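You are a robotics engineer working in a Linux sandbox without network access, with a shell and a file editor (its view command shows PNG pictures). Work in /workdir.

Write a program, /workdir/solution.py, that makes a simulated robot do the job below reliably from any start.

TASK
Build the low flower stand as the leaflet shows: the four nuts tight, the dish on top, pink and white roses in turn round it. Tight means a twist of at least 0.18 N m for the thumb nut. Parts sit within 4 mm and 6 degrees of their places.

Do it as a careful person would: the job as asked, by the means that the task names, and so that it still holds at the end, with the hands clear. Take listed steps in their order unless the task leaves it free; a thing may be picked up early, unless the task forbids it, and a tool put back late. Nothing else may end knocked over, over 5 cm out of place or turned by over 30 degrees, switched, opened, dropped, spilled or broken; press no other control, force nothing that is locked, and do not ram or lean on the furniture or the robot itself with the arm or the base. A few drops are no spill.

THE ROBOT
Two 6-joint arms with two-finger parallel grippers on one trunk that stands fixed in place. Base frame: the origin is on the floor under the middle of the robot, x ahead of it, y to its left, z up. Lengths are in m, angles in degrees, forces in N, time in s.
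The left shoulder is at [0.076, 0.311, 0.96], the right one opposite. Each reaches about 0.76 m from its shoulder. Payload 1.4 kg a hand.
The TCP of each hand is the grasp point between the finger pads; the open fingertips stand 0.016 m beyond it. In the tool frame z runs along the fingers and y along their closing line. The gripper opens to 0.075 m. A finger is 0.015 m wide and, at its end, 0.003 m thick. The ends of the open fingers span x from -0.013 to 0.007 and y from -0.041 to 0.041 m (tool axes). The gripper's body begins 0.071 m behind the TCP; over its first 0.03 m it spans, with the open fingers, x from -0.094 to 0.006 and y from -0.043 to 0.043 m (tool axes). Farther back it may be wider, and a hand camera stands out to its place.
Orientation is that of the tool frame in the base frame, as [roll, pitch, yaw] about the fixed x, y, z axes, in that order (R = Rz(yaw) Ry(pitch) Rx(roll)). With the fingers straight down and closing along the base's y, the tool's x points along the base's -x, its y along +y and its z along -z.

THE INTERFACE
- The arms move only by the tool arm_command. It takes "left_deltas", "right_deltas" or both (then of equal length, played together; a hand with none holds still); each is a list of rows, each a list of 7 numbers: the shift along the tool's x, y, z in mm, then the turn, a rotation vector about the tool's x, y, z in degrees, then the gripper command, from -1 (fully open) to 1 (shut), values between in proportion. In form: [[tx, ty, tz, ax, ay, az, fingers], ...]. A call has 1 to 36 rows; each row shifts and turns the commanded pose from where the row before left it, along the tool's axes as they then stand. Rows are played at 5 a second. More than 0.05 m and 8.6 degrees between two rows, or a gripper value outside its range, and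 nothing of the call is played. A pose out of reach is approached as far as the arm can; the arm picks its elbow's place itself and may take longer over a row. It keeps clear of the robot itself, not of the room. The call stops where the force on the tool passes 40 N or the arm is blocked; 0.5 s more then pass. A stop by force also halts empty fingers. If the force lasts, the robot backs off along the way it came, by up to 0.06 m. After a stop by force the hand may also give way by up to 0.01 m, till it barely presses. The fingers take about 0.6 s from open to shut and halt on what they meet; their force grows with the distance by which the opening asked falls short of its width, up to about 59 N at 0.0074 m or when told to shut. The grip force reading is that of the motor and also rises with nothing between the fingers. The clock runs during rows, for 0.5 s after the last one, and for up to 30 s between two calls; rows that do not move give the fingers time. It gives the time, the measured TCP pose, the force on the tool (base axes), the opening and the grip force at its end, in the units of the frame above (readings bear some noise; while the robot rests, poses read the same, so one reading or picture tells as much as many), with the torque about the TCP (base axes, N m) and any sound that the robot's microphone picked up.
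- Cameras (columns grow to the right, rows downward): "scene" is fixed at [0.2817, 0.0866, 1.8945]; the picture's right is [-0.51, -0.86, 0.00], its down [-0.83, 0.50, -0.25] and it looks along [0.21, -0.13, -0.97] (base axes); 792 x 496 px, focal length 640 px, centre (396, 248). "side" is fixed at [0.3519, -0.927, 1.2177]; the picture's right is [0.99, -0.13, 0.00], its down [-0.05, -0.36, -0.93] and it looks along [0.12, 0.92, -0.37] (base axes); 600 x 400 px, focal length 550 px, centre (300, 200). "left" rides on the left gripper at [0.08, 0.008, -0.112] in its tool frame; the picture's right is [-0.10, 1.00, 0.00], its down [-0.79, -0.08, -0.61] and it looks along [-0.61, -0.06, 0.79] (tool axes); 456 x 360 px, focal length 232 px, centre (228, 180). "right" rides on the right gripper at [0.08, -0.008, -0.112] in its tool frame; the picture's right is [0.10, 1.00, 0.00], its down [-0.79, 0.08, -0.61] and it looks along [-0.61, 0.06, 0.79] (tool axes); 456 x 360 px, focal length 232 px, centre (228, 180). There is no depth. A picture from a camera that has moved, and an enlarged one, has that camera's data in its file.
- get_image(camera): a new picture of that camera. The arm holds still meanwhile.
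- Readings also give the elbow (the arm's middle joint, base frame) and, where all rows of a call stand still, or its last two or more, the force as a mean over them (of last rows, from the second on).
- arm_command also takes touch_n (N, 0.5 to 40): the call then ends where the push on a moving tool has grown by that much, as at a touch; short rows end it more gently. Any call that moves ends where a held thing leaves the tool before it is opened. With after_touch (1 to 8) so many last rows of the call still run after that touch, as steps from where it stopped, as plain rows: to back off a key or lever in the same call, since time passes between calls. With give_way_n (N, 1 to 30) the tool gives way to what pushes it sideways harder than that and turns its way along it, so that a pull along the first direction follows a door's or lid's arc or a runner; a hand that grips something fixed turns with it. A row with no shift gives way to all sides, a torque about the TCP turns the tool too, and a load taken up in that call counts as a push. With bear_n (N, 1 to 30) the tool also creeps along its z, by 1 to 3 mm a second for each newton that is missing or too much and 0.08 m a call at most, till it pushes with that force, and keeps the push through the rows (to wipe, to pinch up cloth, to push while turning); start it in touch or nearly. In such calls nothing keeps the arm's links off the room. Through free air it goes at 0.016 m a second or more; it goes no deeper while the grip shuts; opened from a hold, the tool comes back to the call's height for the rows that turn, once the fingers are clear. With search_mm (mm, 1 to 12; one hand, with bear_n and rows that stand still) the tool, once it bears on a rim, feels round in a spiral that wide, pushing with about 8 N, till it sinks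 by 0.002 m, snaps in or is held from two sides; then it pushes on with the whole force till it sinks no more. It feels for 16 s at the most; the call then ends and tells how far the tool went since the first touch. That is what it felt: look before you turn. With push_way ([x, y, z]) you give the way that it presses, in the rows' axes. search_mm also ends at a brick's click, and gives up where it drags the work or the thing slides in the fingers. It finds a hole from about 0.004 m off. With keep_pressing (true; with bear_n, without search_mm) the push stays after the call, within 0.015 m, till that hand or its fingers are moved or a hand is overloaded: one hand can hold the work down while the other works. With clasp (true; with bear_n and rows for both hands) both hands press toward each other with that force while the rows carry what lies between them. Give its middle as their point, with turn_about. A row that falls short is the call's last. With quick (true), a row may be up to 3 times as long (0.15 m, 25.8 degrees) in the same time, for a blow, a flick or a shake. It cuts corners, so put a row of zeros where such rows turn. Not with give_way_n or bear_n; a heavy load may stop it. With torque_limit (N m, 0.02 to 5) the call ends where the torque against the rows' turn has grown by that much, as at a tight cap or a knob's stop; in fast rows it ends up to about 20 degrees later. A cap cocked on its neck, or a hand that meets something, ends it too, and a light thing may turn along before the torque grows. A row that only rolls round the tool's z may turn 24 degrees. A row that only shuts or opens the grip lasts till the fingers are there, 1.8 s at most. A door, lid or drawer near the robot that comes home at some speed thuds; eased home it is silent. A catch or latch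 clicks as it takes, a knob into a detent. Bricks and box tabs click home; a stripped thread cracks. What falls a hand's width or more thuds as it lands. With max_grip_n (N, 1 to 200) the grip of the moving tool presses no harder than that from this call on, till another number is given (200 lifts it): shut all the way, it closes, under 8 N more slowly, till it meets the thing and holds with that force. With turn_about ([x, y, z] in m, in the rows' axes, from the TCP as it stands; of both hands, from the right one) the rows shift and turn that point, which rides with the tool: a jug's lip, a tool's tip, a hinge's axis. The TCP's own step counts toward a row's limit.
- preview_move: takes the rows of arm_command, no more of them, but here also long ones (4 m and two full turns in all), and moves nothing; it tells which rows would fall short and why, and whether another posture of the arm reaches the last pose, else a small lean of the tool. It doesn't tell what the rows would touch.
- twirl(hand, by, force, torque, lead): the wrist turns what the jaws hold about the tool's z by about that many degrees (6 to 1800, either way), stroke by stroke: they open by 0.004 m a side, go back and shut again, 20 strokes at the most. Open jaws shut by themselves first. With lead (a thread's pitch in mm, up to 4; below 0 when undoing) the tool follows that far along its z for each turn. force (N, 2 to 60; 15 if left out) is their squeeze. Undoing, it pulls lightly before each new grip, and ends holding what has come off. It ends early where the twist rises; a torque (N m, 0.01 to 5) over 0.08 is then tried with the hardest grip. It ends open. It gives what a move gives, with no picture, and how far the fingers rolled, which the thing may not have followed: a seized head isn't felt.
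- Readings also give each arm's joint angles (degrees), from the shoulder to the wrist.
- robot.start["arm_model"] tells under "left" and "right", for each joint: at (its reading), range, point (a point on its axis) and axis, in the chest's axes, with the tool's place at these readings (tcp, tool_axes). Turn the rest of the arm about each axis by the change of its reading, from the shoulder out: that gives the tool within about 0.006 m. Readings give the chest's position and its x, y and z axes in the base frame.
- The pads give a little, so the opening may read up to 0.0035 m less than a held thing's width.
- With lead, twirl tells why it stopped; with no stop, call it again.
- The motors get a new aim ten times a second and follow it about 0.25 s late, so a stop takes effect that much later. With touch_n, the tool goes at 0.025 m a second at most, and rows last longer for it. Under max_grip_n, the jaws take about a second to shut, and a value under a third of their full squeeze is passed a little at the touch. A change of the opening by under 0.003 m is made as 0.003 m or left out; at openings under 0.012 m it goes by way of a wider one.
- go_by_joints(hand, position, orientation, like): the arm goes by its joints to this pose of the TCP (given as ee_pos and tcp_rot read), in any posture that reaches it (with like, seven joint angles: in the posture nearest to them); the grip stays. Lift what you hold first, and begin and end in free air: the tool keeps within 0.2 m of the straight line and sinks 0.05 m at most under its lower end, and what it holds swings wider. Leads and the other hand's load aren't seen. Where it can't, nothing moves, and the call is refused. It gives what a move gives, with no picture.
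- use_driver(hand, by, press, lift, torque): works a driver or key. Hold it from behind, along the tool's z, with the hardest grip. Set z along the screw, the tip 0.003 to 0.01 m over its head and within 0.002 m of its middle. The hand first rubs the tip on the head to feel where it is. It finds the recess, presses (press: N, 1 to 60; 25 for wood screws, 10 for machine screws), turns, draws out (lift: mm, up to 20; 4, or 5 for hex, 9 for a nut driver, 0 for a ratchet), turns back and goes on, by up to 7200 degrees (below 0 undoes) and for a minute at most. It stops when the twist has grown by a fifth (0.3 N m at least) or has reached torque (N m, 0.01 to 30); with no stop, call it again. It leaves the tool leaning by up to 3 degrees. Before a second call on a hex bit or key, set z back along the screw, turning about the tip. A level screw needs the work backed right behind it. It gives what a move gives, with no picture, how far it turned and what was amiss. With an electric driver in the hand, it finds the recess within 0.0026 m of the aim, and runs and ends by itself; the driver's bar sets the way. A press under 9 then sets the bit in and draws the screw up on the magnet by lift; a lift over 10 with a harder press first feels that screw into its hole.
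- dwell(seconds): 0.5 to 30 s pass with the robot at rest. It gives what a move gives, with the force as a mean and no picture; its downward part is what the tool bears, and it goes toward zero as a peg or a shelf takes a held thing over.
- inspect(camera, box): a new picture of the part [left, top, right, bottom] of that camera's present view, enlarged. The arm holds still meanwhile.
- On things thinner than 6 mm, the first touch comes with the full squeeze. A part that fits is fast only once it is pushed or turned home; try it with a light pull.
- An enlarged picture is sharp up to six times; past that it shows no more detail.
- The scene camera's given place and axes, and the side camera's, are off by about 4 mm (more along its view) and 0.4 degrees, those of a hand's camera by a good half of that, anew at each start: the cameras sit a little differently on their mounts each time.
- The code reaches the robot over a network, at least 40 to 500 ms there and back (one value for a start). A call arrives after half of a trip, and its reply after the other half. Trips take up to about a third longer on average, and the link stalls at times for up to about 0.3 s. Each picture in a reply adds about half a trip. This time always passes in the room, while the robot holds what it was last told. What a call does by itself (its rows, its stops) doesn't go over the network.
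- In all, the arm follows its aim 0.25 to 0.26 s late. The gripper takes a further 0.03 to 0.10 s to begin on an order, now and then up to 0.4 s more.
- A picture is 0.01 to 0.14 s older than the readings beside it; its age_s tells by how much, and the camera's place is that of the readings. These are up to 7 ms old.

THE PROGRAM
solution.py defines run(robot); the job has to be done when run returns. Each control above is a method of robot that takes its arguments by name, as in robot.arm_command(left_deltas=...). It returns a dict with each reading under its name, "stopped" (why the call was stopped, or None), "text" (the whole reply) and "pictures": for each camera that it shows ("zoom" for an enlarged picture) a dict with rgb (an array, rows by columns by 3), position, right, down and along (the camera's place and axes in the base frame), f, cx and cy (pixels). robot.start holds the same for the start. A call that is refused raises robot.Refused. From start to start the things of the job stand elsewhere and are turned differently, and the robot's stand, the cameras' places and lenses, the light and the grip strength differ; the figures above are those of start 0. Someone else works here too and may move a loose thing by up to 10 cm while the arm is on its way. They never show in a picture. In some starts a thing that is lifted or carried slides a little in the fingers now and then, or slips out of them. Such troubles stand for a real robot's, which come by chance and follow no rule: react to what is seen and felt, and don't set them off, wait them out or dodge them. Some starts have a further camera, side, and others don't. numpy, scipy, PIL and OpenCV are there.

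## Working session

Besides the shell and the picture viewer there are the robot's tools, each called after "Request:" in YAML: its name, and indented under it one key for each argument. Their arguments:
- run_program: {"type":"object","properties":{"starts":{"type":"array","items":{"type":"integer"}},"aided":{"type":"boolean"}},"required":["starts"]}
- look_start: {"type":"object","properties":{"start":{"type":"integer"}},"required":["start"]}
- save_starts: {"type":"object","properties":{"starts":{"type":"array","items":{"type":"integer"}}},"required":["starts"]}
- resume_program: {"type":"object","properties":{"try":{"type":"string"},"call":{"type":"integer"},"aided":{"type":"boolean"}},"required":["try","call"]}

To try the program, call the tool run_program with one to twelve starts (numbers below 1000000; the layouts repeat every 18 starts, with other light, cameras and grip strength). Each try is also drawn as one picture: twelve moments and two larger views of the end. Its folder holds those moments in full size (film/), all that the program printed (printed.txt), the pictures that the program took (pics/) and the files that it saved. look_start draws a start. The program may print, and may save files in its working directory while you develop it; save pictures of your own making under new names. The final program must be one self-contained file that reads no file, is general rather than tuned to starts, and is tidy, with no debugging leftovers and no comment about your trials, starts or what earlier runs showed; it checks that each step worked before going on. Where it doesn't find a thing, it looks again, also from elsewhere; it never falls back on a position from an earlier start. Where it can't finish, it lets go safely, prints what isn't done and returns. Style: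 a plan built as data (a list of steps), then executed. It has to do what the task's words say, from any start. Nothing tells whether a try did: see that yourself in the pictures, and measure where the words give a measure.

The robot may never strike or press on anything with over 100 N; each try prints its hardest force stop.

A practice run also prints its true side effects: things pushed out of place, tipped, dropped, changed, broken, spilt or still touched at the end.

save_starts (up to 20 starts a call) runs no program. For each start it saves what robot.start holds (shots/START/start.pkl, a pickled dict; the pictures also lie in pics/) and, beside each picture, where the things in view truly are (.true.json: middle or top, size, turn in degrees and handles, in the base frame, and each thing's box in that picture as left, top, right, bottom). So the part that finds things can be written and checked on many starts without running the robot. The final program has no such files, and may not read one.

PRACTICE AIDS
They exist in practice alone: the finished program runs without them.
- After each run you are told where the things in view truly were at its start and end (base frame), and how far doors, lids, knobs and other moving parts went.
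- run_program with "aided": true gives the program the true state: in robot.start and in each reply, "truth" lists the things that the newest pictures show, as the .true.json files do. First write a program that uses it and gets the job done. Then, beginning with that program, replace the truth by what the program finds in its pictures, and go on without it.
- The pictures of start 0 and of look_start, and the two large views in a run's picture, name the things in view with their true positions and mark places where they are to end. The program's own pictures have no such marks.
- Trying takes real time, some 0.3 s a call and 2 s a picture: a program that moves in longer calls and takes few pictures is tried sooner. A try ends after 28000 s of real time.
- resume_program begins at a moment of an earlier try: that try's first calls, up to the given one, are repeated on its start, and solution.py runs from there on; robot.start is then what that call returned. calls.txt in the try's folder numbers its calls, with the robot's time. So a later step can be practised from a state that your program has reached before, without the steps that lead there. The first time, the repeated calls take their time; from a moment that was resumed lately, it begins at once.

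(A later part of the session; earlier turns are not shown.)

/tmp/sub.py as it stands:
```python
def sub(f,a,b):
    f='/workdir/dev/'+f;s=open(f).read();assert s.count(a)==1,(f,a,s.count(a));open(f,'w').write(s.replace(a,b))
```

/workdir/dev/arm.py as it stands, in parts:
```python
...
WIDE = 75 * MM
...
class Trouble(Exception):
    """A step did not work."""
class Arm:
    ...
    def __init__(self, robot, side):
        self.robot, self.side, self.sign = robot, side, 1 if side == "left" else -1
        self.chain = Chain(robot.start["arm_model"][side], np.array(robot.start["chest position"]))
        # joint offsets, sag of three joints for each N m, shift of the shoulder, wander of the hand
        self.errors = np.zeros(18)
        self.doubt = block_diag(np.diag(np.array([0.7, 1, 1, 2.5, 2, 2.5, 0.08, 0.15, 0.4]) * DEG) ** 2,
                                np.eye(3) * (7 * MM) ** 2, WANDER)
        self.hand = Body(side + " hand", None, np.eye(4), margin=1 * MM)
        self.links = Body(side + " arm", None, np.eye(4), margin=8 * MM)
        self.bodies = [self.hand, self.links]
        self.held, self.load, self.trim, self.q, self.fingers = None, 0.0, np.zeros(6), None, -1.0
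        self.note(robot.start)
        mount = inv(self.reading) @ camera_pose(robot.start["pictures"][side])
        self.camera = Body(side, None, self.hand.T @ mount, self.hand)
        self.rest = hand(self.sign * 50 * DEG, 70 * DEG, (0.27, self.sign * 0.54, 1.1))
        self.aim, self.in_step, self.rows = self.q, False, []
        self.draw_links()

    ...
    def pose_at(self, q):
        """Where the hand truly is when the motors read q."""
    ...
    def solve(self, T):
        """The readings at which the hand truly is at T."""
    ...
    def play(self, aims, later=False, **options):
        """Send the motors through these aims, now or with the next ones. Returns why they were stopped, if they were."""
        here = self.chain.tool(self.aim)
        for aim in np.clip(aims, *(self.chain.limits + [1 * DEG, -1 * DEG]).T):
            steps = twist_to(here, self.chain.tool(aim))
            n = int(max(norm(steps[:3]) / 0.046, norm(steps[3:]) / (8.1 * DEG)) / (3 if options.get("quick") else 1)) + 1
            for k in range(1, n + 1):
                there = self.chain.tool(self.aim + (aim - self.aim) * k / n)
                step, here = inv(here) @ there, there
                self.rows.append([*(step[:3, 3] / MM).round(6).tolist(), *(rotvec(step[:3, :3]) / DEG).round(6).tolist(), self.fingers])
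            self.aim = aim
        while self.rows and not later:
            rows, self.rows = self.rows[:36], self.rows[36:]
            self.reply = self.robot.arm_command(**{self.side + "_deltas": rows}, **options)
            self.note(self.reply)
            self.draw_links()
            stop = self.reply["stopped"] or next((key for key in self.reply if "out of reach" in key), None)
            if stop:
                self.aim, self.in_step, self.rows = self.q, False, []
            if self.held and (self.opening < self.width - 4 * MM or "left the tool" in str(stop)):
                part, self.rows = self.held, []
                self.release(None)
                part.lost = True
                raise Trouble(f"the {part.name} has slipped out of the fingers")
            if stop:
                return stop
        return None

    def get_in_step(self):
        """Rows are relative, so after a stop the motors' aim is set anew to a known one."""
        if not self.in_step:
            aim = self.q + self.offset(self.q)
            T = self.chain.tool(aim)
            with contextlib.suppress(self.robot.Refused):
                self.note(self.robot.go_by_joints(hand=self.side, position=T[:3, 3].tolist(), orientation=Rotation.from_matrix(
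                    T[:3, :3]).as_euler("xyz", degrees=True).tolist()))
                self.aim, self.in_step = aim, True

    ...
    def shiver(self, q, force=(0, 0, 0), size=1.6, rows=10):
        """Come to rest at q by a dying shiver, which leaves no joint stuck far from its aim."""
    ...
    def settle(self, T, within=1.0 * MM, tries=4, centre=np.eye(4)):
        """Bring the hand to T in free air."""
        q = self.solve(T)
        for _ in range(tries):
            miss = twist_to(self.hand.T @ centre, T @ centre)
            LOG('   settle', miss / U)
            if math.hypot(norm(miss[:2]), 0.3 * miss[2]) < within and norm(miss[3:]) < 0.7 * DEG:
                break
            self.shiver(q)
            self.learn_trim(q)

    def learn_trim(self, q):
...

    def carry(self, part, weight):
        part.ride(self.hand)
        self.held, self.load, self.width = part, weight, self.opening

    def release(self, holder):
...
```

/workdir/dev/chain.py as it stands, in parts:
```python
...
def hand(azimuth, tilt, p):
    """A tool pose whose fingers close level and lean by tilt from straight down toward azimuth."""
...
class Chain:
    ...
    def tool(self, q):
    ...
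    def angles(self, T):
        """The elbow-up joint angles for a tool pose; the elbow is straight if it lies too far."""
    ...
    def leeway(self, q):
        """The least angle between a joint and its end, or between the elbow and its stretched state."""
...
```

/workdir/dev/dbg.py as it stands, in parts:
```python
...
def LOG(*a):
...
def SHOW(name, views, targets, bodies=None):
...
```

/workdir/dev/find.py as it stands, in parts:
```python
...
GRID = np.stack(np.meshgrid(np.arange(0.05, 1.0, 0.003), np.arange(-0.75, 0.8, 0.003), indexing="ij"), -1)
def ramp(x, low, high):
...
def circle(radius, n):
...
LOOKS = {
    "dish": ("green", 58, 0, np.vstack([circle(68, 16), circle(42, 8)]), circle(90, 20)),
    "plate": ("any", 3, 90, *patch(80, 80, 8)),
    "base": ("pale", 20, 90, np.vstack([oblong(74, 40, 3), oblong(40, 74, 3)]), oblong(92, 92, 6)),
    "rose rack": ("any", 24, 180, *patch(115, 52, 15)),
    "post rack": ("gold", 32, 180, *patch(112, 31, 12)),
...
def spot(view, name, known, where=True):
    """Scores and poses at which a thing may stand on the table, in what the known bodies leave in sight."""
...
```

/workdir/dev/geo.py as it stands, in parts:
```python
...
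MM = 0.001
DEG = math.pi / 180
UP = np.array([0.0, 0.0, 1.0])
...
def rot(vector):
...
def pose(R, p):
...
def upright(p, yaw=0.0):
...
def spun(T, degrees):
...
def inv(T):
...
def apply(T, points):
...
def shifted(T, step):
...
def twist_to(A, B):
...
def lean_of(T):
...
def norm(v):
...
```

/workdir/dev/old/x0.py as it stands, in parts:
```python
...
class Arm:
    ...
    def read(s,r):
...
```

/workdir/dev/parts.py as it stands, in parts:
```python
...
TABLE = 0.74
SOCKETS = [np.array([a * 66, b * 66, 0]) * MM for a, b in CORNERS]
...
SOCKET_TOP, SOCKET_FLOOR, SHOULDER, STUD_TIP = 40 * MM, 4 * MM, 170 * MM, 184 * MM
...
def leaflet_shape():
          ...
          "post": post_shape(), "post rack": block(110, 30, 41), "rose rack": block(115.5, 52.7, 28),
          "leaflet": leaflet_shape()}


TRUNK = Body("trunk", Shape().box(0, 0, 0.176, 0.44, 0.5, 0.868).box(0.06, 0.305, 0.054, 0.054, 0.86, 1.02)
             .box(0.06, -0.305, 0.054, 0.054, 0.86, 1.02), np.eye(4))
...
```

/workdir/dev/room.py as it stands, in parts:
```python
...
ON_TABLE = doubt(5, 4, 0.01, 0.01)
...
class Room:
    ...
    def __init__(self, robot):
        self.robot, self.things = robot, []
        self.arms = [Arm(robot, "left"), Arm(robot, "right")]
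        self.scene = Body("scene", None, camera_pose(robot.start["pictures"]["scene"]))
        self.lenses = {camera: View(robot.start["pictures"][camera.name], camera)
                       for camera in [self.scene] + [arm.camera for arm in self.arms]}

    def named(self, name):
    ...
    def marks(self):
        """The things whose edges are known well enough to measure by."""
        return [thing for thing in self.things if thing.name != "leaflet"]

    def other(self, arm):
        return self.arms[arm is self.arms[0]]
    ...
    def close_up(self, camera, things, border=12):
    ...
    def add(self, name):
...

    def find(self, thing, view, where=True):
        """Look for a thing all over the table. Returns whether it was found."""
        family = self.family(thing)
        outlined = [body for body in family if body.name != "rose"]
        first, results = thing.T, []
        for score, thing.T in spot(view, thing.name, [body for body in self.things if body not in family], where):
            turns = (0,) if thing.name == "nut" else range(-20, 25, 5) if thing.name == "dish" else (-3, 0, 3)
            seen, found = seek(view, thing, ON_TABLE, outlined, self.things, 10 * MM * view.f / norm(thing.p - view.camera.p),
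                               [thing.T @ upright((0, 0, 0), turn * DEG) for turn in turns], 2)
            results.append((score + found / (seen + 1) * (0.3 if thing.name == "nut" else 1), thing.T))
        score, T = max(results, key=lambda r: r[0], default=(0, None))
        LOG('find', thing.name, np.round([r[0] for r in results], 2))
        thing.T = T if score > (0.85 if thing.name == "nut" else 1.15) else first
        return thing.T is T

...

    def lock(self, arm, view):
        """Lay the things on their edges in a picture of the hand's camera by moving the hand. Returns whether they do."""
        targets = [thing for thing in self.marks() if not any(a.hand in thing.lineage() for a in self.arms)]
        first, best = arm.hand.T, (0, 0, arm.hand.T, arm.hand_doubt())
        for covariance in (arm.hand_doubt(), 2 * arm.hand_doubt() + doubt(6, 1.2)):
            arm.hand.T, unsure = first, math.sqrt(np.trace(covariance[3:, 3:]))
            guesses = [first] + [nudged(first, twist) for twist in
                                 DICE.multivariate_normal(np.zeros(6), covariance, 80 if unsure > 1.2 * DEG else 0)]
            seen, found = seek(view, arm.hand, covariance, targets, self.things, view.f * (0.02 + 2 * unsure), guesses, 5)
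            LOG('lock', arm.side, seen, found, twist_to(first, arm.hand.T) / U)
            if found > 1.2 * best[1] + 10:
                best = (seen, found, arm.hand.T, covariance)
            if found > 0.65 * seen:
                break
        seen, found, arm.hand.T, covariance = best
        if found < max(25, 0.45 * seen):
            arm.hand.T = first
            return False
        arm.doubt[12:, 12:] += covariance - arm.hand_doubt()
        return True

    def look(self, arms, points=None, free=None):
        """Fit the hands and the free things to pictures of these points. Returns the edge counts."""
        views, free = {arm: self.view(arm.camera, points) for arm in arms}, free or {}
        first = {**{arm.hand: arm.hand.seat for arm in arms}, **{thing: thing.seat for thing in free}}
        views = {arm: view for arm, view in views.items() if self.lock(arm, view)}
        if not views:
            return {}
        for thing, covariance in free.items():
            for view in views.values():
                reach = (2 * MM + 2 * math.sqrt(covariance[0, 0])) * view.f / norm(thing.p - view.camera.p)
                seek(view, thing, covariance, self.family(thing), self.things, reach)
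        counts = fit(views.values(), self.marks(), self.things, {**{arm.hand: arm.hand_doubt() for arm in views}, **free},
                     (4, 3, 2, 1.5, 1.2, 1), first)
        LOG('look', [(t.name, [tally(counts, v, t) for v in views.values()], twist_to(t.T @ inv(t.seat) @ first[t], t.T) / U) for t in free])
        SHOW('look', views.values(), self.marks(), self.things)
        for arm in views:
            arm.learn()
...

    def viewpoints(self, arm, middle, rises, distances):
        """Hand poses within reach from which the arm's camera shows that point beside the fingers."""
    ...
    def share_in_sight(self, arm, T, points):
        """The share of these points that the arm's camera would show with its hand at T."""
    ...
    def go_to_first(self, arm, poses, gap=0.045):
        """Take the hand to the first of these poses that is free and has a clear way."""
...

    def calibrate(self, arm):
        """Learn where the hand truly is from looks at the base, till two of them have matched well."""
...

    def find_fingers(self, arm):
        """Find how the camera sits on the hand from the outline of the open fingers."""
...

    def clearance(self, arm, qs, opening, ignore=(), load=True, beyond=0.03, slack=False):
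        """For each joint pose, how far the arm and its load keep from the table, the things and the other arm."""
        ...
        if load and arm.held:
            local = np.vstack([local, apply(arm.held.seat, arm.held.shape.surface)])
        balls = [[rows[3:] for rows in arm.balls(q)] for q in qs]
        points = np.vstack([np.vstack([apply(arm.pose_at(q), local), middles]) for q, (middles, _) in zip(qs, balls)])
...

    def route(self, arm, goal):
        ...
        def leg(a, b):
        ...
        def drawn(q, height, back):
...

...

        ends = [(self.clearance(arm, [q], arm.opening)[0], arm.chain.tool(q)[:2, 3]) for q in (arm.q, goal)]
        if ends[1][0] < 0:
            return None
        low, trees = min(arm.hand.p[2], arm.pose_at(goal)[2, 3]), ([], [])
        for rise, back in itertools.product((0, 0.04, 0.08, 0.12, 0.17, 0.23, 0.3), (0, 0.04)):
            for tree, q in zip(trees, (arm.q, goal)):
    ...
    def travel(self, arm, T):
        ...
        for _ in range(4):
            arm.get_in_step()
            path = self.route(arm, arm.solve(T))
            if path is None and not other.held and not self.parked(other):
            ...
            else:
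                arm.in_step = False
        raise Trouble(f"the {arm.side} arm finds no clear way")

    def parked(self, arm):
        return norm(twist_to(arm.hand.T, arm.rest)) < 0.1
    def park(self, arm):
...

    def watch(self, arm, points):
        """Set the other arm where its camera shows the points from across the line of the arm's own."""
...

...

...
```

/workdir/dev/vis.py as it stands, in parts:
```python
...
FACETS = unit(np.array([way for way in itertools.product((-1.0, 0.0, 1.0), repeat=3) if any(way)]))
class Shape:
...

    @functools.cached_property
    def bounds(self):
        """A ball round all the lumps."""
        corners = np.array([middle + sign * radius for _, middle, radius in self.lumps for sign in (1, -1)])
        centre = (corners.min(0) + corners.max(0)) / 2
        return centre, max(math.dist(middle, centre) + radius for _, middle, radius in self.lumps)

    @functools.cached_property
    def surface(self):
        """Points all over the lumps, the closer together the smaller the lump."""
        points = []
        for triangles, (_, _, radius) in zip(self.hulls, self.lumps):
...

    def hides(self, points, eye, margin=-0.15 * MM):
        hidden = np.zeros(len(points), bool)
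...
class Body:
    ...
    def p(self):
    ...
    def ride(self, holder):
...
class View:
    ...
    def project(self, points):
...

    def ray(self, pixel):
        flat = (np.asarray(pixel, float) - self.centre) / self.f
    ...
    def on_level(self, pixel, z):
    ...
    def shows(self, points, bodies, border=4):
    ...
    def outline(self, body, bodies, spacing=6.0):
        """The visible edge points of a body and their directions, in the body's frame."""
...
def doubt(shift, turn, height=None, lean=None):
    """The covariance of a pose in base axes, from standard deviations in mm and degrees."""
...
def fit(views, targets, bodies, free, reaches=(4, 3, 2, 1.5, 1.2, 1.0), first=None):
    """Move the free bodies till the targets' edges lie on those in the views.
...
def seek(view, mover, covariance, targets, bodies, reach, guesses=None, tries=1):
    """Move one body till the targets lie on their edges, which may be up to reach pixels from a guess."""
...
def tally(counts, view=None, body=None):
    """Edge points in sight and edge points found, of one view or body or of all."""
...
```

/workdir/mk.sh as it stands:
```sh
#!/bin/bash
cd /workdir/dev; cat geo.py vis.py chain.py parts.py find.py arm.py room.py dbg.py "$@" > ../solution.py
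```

```bash
cd /workdir; sed -n 516,560p runs/026_start30/log.txt | grep -v "lock" | cut -c1-200; sed -n 668,722p runs/026_start30/log.txt | grep -v "lock\|look\|settle  " | cut -c1-200
```

```text
[404 826] CHECKPOINT a nut
[405 826] review dish 159/184 base 170/205 rose rack 74/88 post rack 16/16 nut 5/18 nut 5/17 []
[405 826] fetch nut left 0.601932125456242 [0.46 0.37 0.74] 50.0
[406 828] route left 0 0.04 [30. 30.]
[408 833] look [('nut', [(44, 37)], array([ 0.3 ,  0.32,  0.  , -0.  , -0.  , -0.  ]))]
[410 835] look [('nut', [(40, 31)], array([ 0.19,  0.14,  0.  , -0.  , -0.  ,  0.  ]))]
[411 837]    settle [ 3.93  2.36 -2.09 -0.    0.34 -0.16]
[412 840]    settle [ 4.19  2.11 -1.57 -0.27  0.34 -0.26]
[413 843]    settle [ 3.35  2.34 -0.81 -0.15  0.13 -0.1 ]
[414 845]    settle [ 1.25  2.48 -1.04 -0.18  0.02  0.2 ]
[415 848] settle miss [ 0.35  3.1  -0.73 -0.05  0.01  0.36] [ 0.5   0.59 -0.77  0.05 -0.7   0.73]
[416 850] shut 0.0246 20.3 [ 0.24  4.25 -1.11 -0.06  0.01  0.56]
[417 852] route left 0.17 0.04 [26.38 14.99]
[418 859] watch -0.39 1.87
[418 859] route right 0 0 [30. 30.]
[418 859] route right 0 0 [30. 30.]
[421 866] look [('nut', [(58, 24), (37, 37)], array([ 0.15,  2.41,  0.05,  1.19,  0.51, -0.02]))]
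[422 868]    settle [-3.34  4.5   0.96 -0.13 -0.53 -0.05]
[423 870]    settle [-2.58  3.99  1.08 -0.26 -0.55  0.19]
[424 873]    settle [-1.77  3.   -0.26  0.01 -0.23  0.17]
[427 876] look [('nut', [(55, 36), (36, 28)], array([ 0.41, -1.81,  0.26, -0.21, -0.24,  0.  ]))]
[427 876] hover [-2.27  5.19 -5.85  0.8   0.6  -0.01] [ 0.5  -1.6   1.2  -1.3  -0.36  0.67]
[427 876]    settle [-2.27  5.19 -5.85  0.8   0.6  -0.01]
[428 880]    settle [-3.34  4.27 -9.81  0.9   0.71  0.05]
[429 882]    settle [ -2.89   4.15 -10.36   0.9    0.7    0.05]
[432 886] look [('nut', [(47, 35), (35, 28)], array([ 0.01, -0.06,  0.04, -0.08, -0.23,  0.  ]))]
[432 886] hover [ -2.31   4.81 -10.34   0.87   0.79   0.2 ] [ 0.5  -1.6   1.2  -1.3  -0.28  0.61]
[432 886]    settle [ -2.31   4.81 -10.34   0.87   0.79   0.2 ]
[433 889]    settle [ -2.5    3.77 -11.65   0.88   0.77  -0.11]
[434 892]    settle [ -2.5    3.57 -11.22   0.76   0.74   0.04]
[437 895] look [('nut', [(47, 37), (34, 26)], array([-0.05, -0.32, -0.  , -0.28, -0.09, -0.  ]))]
[437 895] hover [ -2.31   3.99 -11.81   1.13   0.8    0.16] [ 0.5  -1.6   1.2  -1.3  -0.43  0.76]
[437 895]    settle [ -2.31   3.99 -11.81   1.13   0.8    0.16]
[438 898]    settle [ -2.57   4.21 -14.9    1.27   0.8    0.1 ]
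[439 901]    settle [ -3.08   4.06 -13.33   1.02   0.73   0.08]
[525 1049] TROUBLE the nut does not go onto its place
[525 1049] route left 0 0 [30. 30.]
[527 1058] route right 0 0 [30. 30.]
[529 1064] review dish 154/184 base 322/385 rose rack 72/88 post rack 93/93 nut 5/17 []
[529 1064] route left 0 0 [30.   14.99]
[530 1072] watch -0.4 1.94
[530 1072] route right 0 0 [30. 30.]
[530 1072] route right 0 0 [30. 30.]
[534 1082]    settle [ -4.1    5.63 -13.47   0.98   0.54  -0.16]
[535 1084]    settle [ -3.09   5.75 -10.29   0.66   0.44   0.15]
[536 1087]    settle [ -3.17   5.7  -11.53   0.56   0.59  -0.04]
[539 1090] hover [ -2.15   6.5  -11.82   1.66   0.73   0.2 ] [ 0.5  -1.6   1.2  -1.3  -0.44  0.71]
[539 1090]    settle [ -2.15   6.5  -11.82   1.66   0.73   0.2 ]
[540 1094]    settle [ -3.85   5.67 -19.47   1.06   0.74  -0.03]
[541 1096]    settle [ -3.23   6.73 -14.69   0.77   0.57   0.18]
[544 1099] hover [ -2.23   5.79 -15.91   0.99   0.3    0.17] [ 0.5  -1.6   1.2  -1.3  -0.38  0.76]
[544 1099]    settle [ -2.23   5.79 -15.91   0.99   0.3    0.17]
[545 1103]    settle [ -3.81   5.37 -15.48   0.86   0.67   0.08]
[546 1106]    settle [ -2.93   6.11 -15.01   0.8    0.65   0.1 ]
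[549 1108] hover [ -2.88   5.97 -15.01   0.91   0.62   0.01] [ 0.5  -1.6   1.2  -1.3  -0.44  0.9 ]
[549 1108]    settle [ -2.88   5.97 -15.01   0.91   0.62   0.01]
[550 1112]    settle [ -2.62   5.4  -21.2    1.04   0.61  -0.04]
[551 1115]    settle [ -3.11   5.95 -14.95   0.62   0.43   0.11]
[554 1118] hover [ -1.94   5.38 -15.31   0.52   0.44   0.13] [ 0.5  -1.6   1.2  -1.3  -0.42  0.9 ]
[555 1122] sunk [-1.18 -3.52  5.82  0.56  1.08 -0.31]
[558 1124] sits nut [-0.52 -4.63 16.62  0.57  0.53 -0.37]
[560 1126]   !! arm_command None {'left hand out of reach, approached as far as the arm can': "row 1 (row 1: the arm can't take that pose from this posture; short by 0.013 m and 1.0 degrees)"}
[560 1126]    settle [ -6.34  14.27 -36.07   1.48   1.09   0.53]
[561 1129]    settle [ -3.73  -1.64 -15.3    1.09   1.18   0.01]
[562 1132]    settle [ -2.91  -1.41 -11.14   0.73   0.7   -0.03]
[565 1135] hover [-1.78 -0.31 -0.6   0.26  0.95  0.26] [ 0.1   0.14  0.5  -0.22 -0.4   0.21]
[565 1135]    settle [-1.78 -0.31 -0.6   0.26  0.95  0.26]
[566 1138]    settle [-0.91 -0.79 -5.54  0.3   0.43 -0.06]
[567 1141]    settle [-1.46  0.06 -1.41  0.1   0.09 -0.08]
```

```bash
cd /workdir; cp -r dev /tmp/dev_ctx5; cat > /tmp/ed1.py <<'EOF'
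exec(open('/tmp/sub.py').read())
# ---- shapes
sub('vis.py','''    def hides(self, points, eye''','''    @functools.cached_property
    def size(self):
        """How far the shape reaches from its middle."""
        return norm(self.surface - (self.surface.min(0) + self.surface.max(0)) / 2).max()

    def rested(self, R, p):
        """The pose with these axes in which the shape has its middle over p, and its lowest point level with p."""
        points = self.surface @ R.T
        return pose(R, p - np.append((points.min(0) + points.max(0))[:2] / 2, points[:, 2].min()))

    def hides(self, points, eye''')
sub('parts.py','''          "leaflet": leaflet_shape()}

''','''          "leaflet": leaflet_shape()}
# The leans (degrees) at which a loose part comes to rest, first the one at which it is set down.
RESTS = {"post": (90, 0), "plate": (0, 10, 20, 32), "nut": (0, 90), "dish": (0, 39), "rose": (72, 0, 180)}
''')
# ---- arm
sub('arm.py','''            if self.held and (self.opening < self.width - 4 * MM or "left the tool" in str(stop)):''',
'''            if self.held and (self.opening < self.empty or "left the tool" in str(stop)):''')
sub('arm.py','''        """Rows are relative, so after a stop the motors' aim is set anew to a known one."""
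        if not self.in_step:''','''        """Rows are relative, so the motors' aim is set anew to a known one after a stop, and now and then."""
        if anyway or not self.in_step:''')
sub('arm.py','def get_in_step(self):','def get_in_step(self, anyway=False):')
sub('arm.py','''                break
            self.shiver(q)
''','''                break
            if attempt and norm(miss[:3]) > 5 * MM:
                self.trim = np.zeros(6)
                self.get_in_step(anyway=True)
            self.shiver(q)
''')
sub('arm.py','''        for _ in range(tries):
            miss''','''        for attempt in range(tries):
            miss''')
sub('arm.py','''    def carry(self, part, weight):
        part.ride(self.hand)
        self.held, self.load, self.width = part, weight, self.opening
''','''    def carry(self, part, grip):
        """Take on a gripped part. The fingers are asked to close no farther than its squeeze needs."""
        part.ride(self.hand)
        asked = self.opening - max(3.5, grip.squeeze / 8) * MM if self.opening > 20 * MM else 0
        self.fingers, self.empty = 1 - 2 * asked / WIDE, max(self.opening - 4 * MM, asked + 0.7 * MM)
        self.held, self.load, self.slide = part, grip.weight, grip.slide * MM
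''')
sub('arm.py','''        self.held, self.load, self.trim, self.q, self.fingers = None, 0.0, np.zeros(6), None, -1.0
''','''        self.held, self.load, self.slide, self.empty = None, 0.0, 0.0, 0.0
        self.trim, self.q, self.fingers, self.reply = np.zeros(6), None, -1.0, None
''')
EOF
python /tmp/ed1.py
python - <<'EOF'
s=open('/workdir/dev/room.py').read()
a=s.index('    def find(self, thing, view'); b=s.index('    def lock(self')
new='''    def outlined(self, thing):
        """A thing and what rides on it, but for the roses, whose petals have no set outline."""
        return [body for body in self.family(thing) if body is thing or body.name != "rose"]

    def find(self, thing, view, where=True):
        """Look for a thing that stands on the table. Returns whether it was found."""
        family, first, results = self.family(thing), thing.T, []
        for score, thing.T in spot(view, thing.name, [body for body in self.things if body not in family], where):
            turns = (0,) if thing.name == "nut" else range(-20, 25, 5) if thing.name == "dish" else (-3, 0, 3)
            seen, found = seek(view, thing, ON_TABLE, self.outlined(thing), self.things, view.pixels(10 * MM, thing.p),
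                               [spun(thing.T, turn) for turn in turns], 2)
            results.append((score + found / (seen + 1) * (0.3 if thing.name == "nut" else 1), thing.T))
        score, T = max(results, key=lambda result: result[0], default=(0, None))
        LOG('find', thing.name, np.round([r[0] for r in results], 2))
        thing.lost = score < (0.85 if thing.name == "nut" else 1.15)
        thing.T = first if thing.lost else T
        return not thing.lost

    def survey(self):
        """Find everything on the table, and the scene camera's height over the table with it."""
        view, given, self.things = self.view(self.scene), self.scene.p, []
        for name in ["dish", "base", "plate", "rose rack", "post rack"] + 4 * ["nut"]:
            self.find(self.add(name), view)
        loose = [thing for thing in self.things if not thing.holder]
        if sum(thing.lost for thing in loose) > 5:
            raise Trouble("the kit is not to be seen")
        middle = np.mean([thing.p for thing in loose if thing.name != "nut" and not thing.lost], axis=0)
        if not self.find(self.add("leaflet"), view, (norm(GRID) > norm(middle[:2])) & (norm(GRID - middle[:2]) < 0.5)):
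            self.things.pop()
        for thing in [thing for thing in loose if thing.lost]:
            if not any(self.find(thing, other) for other in self.look_round(middle, [(55, 0.45), (40, 0.45)])):
                raise Trouble(f"the {thing.name} is not to be seen")
        self.park_both()
        views = [self.close_up(self.scene, self.family(thing)) for thing in loose if thing.name != "nut"]
        views.append(self.close_up(self.scene, self.named("nut")))
        free = {self.scene: doubt(4, 0.4, height=20), **{thing: ON_TABLE for thing in loose}}
        counts = fit(views, [thing for thing in self.marks() if thing.name != "rose"], self.things, free, (6, 4, 3, 2, 1.5, 1.2))
        LOG('survey', [(t.name, tally(counts, body=t)) for t in loose], (self.scene.p - given) / MM)
        SHOW('survey', views, self.things)
        for arm in self.arms:
            arm.errors[11] += (self.scene.p - given)[2] / 2
        self.sort_roses()
        self.tabletop = ConvexHull(np.vstack([apply(t.T, t.shape.surface)[:, :2] for t in self.marks()])).equations
        self.earlier = [view.smooth, view.smooth]

    def sort_roses(self):
        """The four reddest roses are the pink ones."""
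        roses = self.named("rose")
        view, crown = self.close_up(self.scene, roses), np.pad(circle(9, 12), ((0, 0), (0, 1)), constant_values=54) * MM
        colours = np.array([np.median(view.colours(view.project(apply(rose.T, crown))), axis=0) for rose in roses])
        redness = (colours[:, 0] - colours[:, 1]) / colours.sum(1)
        LOG('redness', redness * 100)
        for rose, value in zip(roses, redness):
            rose.tint = "pink" if value > np.median(redness) else "white"

    def review(self):
        """Find anew the things that are no longer where they were."""
        view = self.view(self.scene)
        missing = [thing for thing in self.things if not (thing.holder or thing.name == "leaflet" or self.still_there(view, thing))]
        if missing:
            self.park_both()
            view = self.view(self.scene)
        for thing in missing:
            if not (self.still_there(view, thing) or (self.search if thing.name in RESTS else self.find_again)(view, thing)):
                LOG('MISSING', thing.name, thing.lost)
                if thing.lost:
                    raise Trouble(f"a {thing.name} is nowhere to be seen")
        self.earlier[1] = view.smooth

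    def still_there(self, view, thing):
        """Whether a thing shows where it was, in this picture or a closer one, or too little of that place shows."""
        seat, family = thing.seat, self.outlined(thing)
        for reaches in () if thing.lost else ((1.5, 1.2), (7, 5, 3, 2, 1.5, 1.2)):
            seen, found = tally(fit([self.close_up(self.scene, family) if reaches[2:] else view], family, self.things,
                                    {thing: doubt(1.5, 0.4, 0.01, 0.01)}, reaches))
            thing.seat = seat
            if reaches[2:]: LOG('  closer', thing.name, found, seen)
            if (reaches[2:] and seen < 30) or (seen >= 30 and found > 0.5 * seen):
                return True
        return False

    def find_again(self, view, thing):
        """Look for the base or a rack, with what it holds, near where it was."""
        before, family = thing.T, self.outlined(thing)
        guesses = [min((spun(T, turn) for turn in range(0, 360, LOOKS[thing.name][2])), key=lambda T: norm(twist_to(before, T)))
                   for _, T in spot(view, thing.name, [], norm(GRID - thing.p[:2]) < 0.16)]
        seek(view, thing, doubt(50, 15, 0.01, 0.01), family, self.things, view.pixels(0.11, thing.p),
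             guesses + [spun(before, turn) for turn in range(-30, 31, 3)], 4)
        seen, found = tally(fit([self.close_up(self.scene, family)], family, self.things, {thing: ON_TABLE}, (6, 4, 3, 2, 1.5, 1.2)))
        LOG('FIND AGAIN', thing.name, twist_to(before, thing.T) / U, found, seen)
        if found < max(40, 0.55 * seen):
            thing.T = before
        return thing.T is not before

    def search(self, view, part):
        """Look for a loose part where the scene has changed, and then by its colour from both hands."""
        if self.search_in(view, np.min([norm(view.smooth - earlier) for earlier in self.earlier], axis=0), part, []):
            return True
        base = self.named("base")[0]
        for other in self.look_round(base.p, [(25, 0.33), (50, 0.4)]) if part.lost else ():
            tinted = 100 * ramp(np.ptp(other.smooth, axis=2) / (other.smooth.mean(2) + 10), 0.3, 0.6)
            if self.search_in(other, tinted, part, [thing for thing in self.things if thing not in (base, part)]):
                return True
        return False

    def search_in(self, view, oddness, part, known):
        """Look for a part at the oddest places of the picture that these known things don't cover."""
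        grid = np.stack(np.meshgrid(*(np.arange(2, n, 4) for n in view.size)), -1)
        ground = view.on_level(grid, TABLE + 1 * MM).reshape(-1, 3)
        open_ground = (norm(ground[:, :2] - part.p[:2]) < 0.45) & view.shows(ground, known, -1)
        mask = cv2.resize(open_ground.reshape(grid.shape[:2]).astype(np.float32), oddness.shape[::-1])
        size = view.pixels(part.shape.size, np.append(part.p[:2], TABLE))
        oddness = cv2.GaussianBlur((np.minimum(oddness, 100) * mask).astype(np.float32), (0, 0), size / 2.5)
        before, results = part.T, []
        while len(results) < 6 and oddness.max() > 10 and max((share for share, _ in results), default=0) < 0.8:
            pixel = cv2.minMaxLoc(oddness)[3]
            cv2.circle(oddness, pixel, int(1.3 * size), 0, -1)
            results.append(self.identify(view, pixel, part))
        share, T = max(results, key=lambda result: result[0], default=(0, None))
        LOG('SEARCH', part.name, view.camera.name, np.round([r[0] for r in results], 2), None if T is None else (T[:3, 3].round(3), round(lean_of(T) / DEG)))
        part.T, part.lost = (T, False) if share > 0.55 else (before, part.lost)
        return share > 0.55

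    def identify(self, view, pixel, part):
        """How well the part, in any way that it rests, matches what shows at that pixel; and its pose there."""
        others, shape = [thing for thing in self.things if thing is not part and not thing.lost], part.shape
        ray = np.linspace(view.camera.p, view.on_level(pixel, TABLE), 800)
        blocked = np.min([thing.shape.clearance(apply(inv(thing.T), ray), 0.01) for thing in others], axis=0) < 0
        floor = ray[np.argmax(blocked), 2] if blocked.any() else TABLE
        middle = view.on_level(pixel, floor + np.ptp(shape.surface[:, 2]) / 2 * (shape.size < 0.09))
        closer = self.view(view.camera, middle + 1.9 * shape.size * FACETS)
        spins = range(0, {"plate": 90, "dish": 45}.get(part.name, 1), 6)
        results = [(0.0, None)]
        for level, lean in itertools.product({floor, TABLE} if shape.size > 0.05 else [floor], RESTS[part.name]):
            for bearing in range(0, 360 if lean % 180 else 1, 30):
                guesses = [shape.rested(rot(UP * (bearing + turn) * DEG) @ rot((0, lean * DEG, 0)) @ rot(UP * spin * DEG),
                                        np.append(middle[:2], level)) for turn in ((0, -10, 10) if lean else (0,)) for spin in spins]
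                part.T = guesses[0]
                unsure = doubt(30, 8, 0.1 * shape.size / MM, 6) if lean else doubt(30, 8, 0.01, 0.01)
                seen, found = seek(closer, part, unsure, [part], self.things, closer.pixels(0.7 * shape.size, middle), guesses, 1 if lean else 3)
                points = apply(part.T, shape.surface)
                if found > 15 and min(thing.shape.clearance(apply(inv(thing.T), points), 0.01).min() for thing in others) > -5 * MM:
                    results.append((found / (seen + 4) - 0.04 * (lean > 0), part.T))
        LOG('  identify', pixel, round(floor - TABLE, 3), [(round(r[0], 2), round(lean_of(r[1]) / DEG)) for r in sorted(results[1:], key=lambda r: -r[0])[:5]])
        if results[1:]: part.T = max(results, key=lambda r: r[0])[1]; SHOW('identify', [closer], [part], self.things)
        return max(results, key=lambda result: result[0])

    def free_places(self, part):
        """Poses on the table with room round them for the part, the handiest for both arms first."""
        spots = np.pad(GRID[::13, ::13].reshape(-1, 2), ((0, 0), (0, 1)), constant_values=TABLE + 0.01)
        spots = spots[(spots[:, :2] @ self.tabletop[:, :2].T + self.tabletop[:, 2]).max(1) < -0.015 - part.shape.size / 2]
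        needed = max(part.shape.size + 0.015, 0.05)
        for thing in self.things:
            if thing is not part:
                spots = spots[thing.shape.clearance(apply(inv(thing.T), spots), needed) > needed]
        spots = sorted(spots, key=lambda p: max(norm(p - arm.chain.origin) for arm in self.arms))
        return [upright((x, y, TABLE)) for x, y, _ in spots]

    def has_slid(self, arm):
        """Find from the other hand whether the held part has slid or swung in the fingers, and how far."""
        part, helper, seat = arm.held, self.other(arm), arm.held.seat
        points, drops = apply(part.T, part.shape.surface), np.arange(0, arm.slide + 0.012, 0.01)
        view = self.view(helper.camera, np.vstack([points, points - drops[-1] * UP]), 25)
        best = (0, seat)
        if self.lock(helper, view):
            for unsure, swings, slides, gain in ((doubt(2, 2), [0], [0], 1), (doubt(2, 2, 20), [0], drops, 1.03),
                                                 (doubt(8, 2, 20, 10), range(-42, 43, 6), drops, 1.15)):
                part.seat = seat
                guesses = [shifted(arm.hand.T @ pose(rot((0, swing * DEG, 0)), np.zeros(3)) @ seat, -slide * UP)
                           for swing in swings for slide in slides]
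                seen, found = seek(view, part, unsure, [part], self.things, view.pixels(7 * MM, part.p), guesses, 6)
                LOG('  slid?', found, seen, twist_to(arm.hand.T @ seat, part.T) / U)
                if found > gain * best[0] + 4 and (found > 0.55 * seen or gain == 1):
                    best = (found, seat if gain == 1 else part.seat)
        part.seat = best[1]
        if part.seat is not seat: LOG('SLID', twist_to(arm.hand.T @ seat, part.T) / U); SHOW('slid', [view], [part], self.things)
        helper.hand.T = helper.pose_at(helper.q)
        return part.seat is not seat

'''
s=s[:a]+new+s[b:]
a=s.index('    def calibrate(self'); b=s.index('    def find_fingers')
s=s[:a]+'''    def glance(self, arm, middle, rise, far):
        """Look with a hand at the things round that point, from so far off and up. Returns the edge counts."""
        points = np.array([apply(thing.T, thing.shape.bounds[0]) for thing in self.marks() if not thing.holder]
                          + [middle + 1.3 * socket + UP * SOCKET_TOP for socket in 2 * SOCKETS])
        poses = sorted(self.viewpoints(arm, middle, [rise], [far]),
                       key=lambda T: 0.3 * norm(arm.chain.angles(T)[4:]) - self.share_in_sight(arm, T, points))
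        if self.go_to_first(arm, poses, 0.06):
            return tally(self.look([arm]))
        self.park(self.other(arm))
        return 0, 0

    def look_round(self, middle, stances):
        """Pictures of the things round that point from each hand, at each (rise, distance)."""
        for (rise, far), arm in itertools.product(stances, self.arms):
            self.park(self.other(arm))
            if self.glance(arm, middle, rise, far)[1]:
                yield self.view(arm.camera)

    def calibrate(self, arm):
        """Learn where the hand truly is from looks at the base, till two of them have matched well."""
        good = 0
        for rise, far in ((55, 0.42), (38, 0.38), (50, 0.36), (30, 0.42), (62, 0.36), (42, 0.46)):
            seen, found = self.glance(arm, self.named("base")[0].p, rise, far)
            good += found > max(150, 0.62 * seen)
            if good == 2:
                return
        raise Trouble(f"the {arm.side} hand's camera does not find the things")

'''+s[b:]
open('/workdir/dev/room.py','w').write(s)
exec(open('/tmp/sub.py').read())
sub('room.py','''        self.robot, self.things = robot, []
''','''        self.robot, self.things, self.tabletop, self.earlier = robot, [], None, [None, None]
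''')
sub('room.py','''if thing.name != "leaflet"]

    def other''','''if thing.name != "leaflet" and not thing.lost]

    def other''')
sub('room.py','''                reach = (2 * MM + 2 * math.sqrt(covariance[0, 0])) * view.f / norm(thing.p - view.camera.p)
''','''                reach = view.pixels(2 * MM + 2 * math.sqrt(covariance[0, 0]), thing.p)
''')
sub('vis.py','''    def ray(self, pixel):''','''    def pixels(self, length, point):
        """How many pixels a length at that point spans."""
        return length * self.f / norm(point - self.camera.p)

    def ray(self, pixel):''')
sub('room.py','''            local = np.vstack([local, apply(arm.held.seat, arm.held.shape.surface)])
''','''            surface = arm.held.shape.surface
            local = np.vstack([local, apply(arm.held.seat, np.vstack([surface, surface[surface[:, 2] < arm.slide] - arm.slide * UP]))])
''')
sub('room.py','''        ends = [(self.clearance''','''        def low_ways():
            """Ways on which a load stays near the table till it has to rise."""
            for share, rise, over in itertools.product((0.85, 0.7, 0.55, 0.4), (0.01, 0.04), (0.01, 0.04)):
                T, up = arm.pose_at(arm.q + share * (goal - arm.q)), drawn(arm.q, rise, 0)
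                shaft = [arm.solve(shifted(T, UP * (z - T[2, 3]))) for z in np.linspace(low + rise, high + over, 10)]
                if min(arm.chain.leeway(q) for q in shaft) > 3 * DEG:
                    yield up + leg(up[-1], shaft[0]) + shaft + leg(shaft[-1], goal)

        ends = [(self.clearance''')
sub('room.py','''        low, trees = min(arm.hand.p[2], arm.pose_at(goal)[2, 3]), ([], [])
''','''        low, high, trees = min(arm.hand.p[2], arm.pose_at(goal)[2, 3]), arm.pose_at(goal)[2, 3], ([], [])
        for path in filter(clear, low_ways()) if arm.held and high > low + 0.1 else ():
            LOG('route low', arm.side, np.array([arm.chain.tool(q)[:3, 3] for q in path[::len(path) // 6]]).round(2).tolist())
            return path
''')
sub('room.py','''            arm.get_in_step()
            path = self.route''','''            arm.get_in_step(anyway=True)
            path = self.route''')
sub('room.py','''                return
            else:
                arm.in_step = False
''','''                return
''')
sub('room.py','''    def watch(self''','''    def park_both(self):
        for arm in self.arms:
            self.park(arm)

    def watch(self''')
EOF
sed -n '/def travel/,/def parked/p' dev/room.py
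```

```text
    def travel(self, arm, T):
        """Take the hand to T by a clear way, for which the other arm makes room if need be."""
        if arm.chain.leeway(arm.solve(T)) < 0:
            raise Trouble(f"the {arm.side} arm does not reach there")
        other = self.other(arm)
        for _ in range(4):
            arm.get_in_step(anyway=True)
            path = self.route(arm, arm.solve(T))
            if path is None and not other.held and not self.parked(other):
                self.park(other)
            elif path is None:
                break
            elif not arm.follow(path) and norm(arm.hand.p - T[:3, 3]) < 0.02:
                return
        raise Trouble(f"the {arm.side} arm finds no clear way")

    def parked(self, arm):
```

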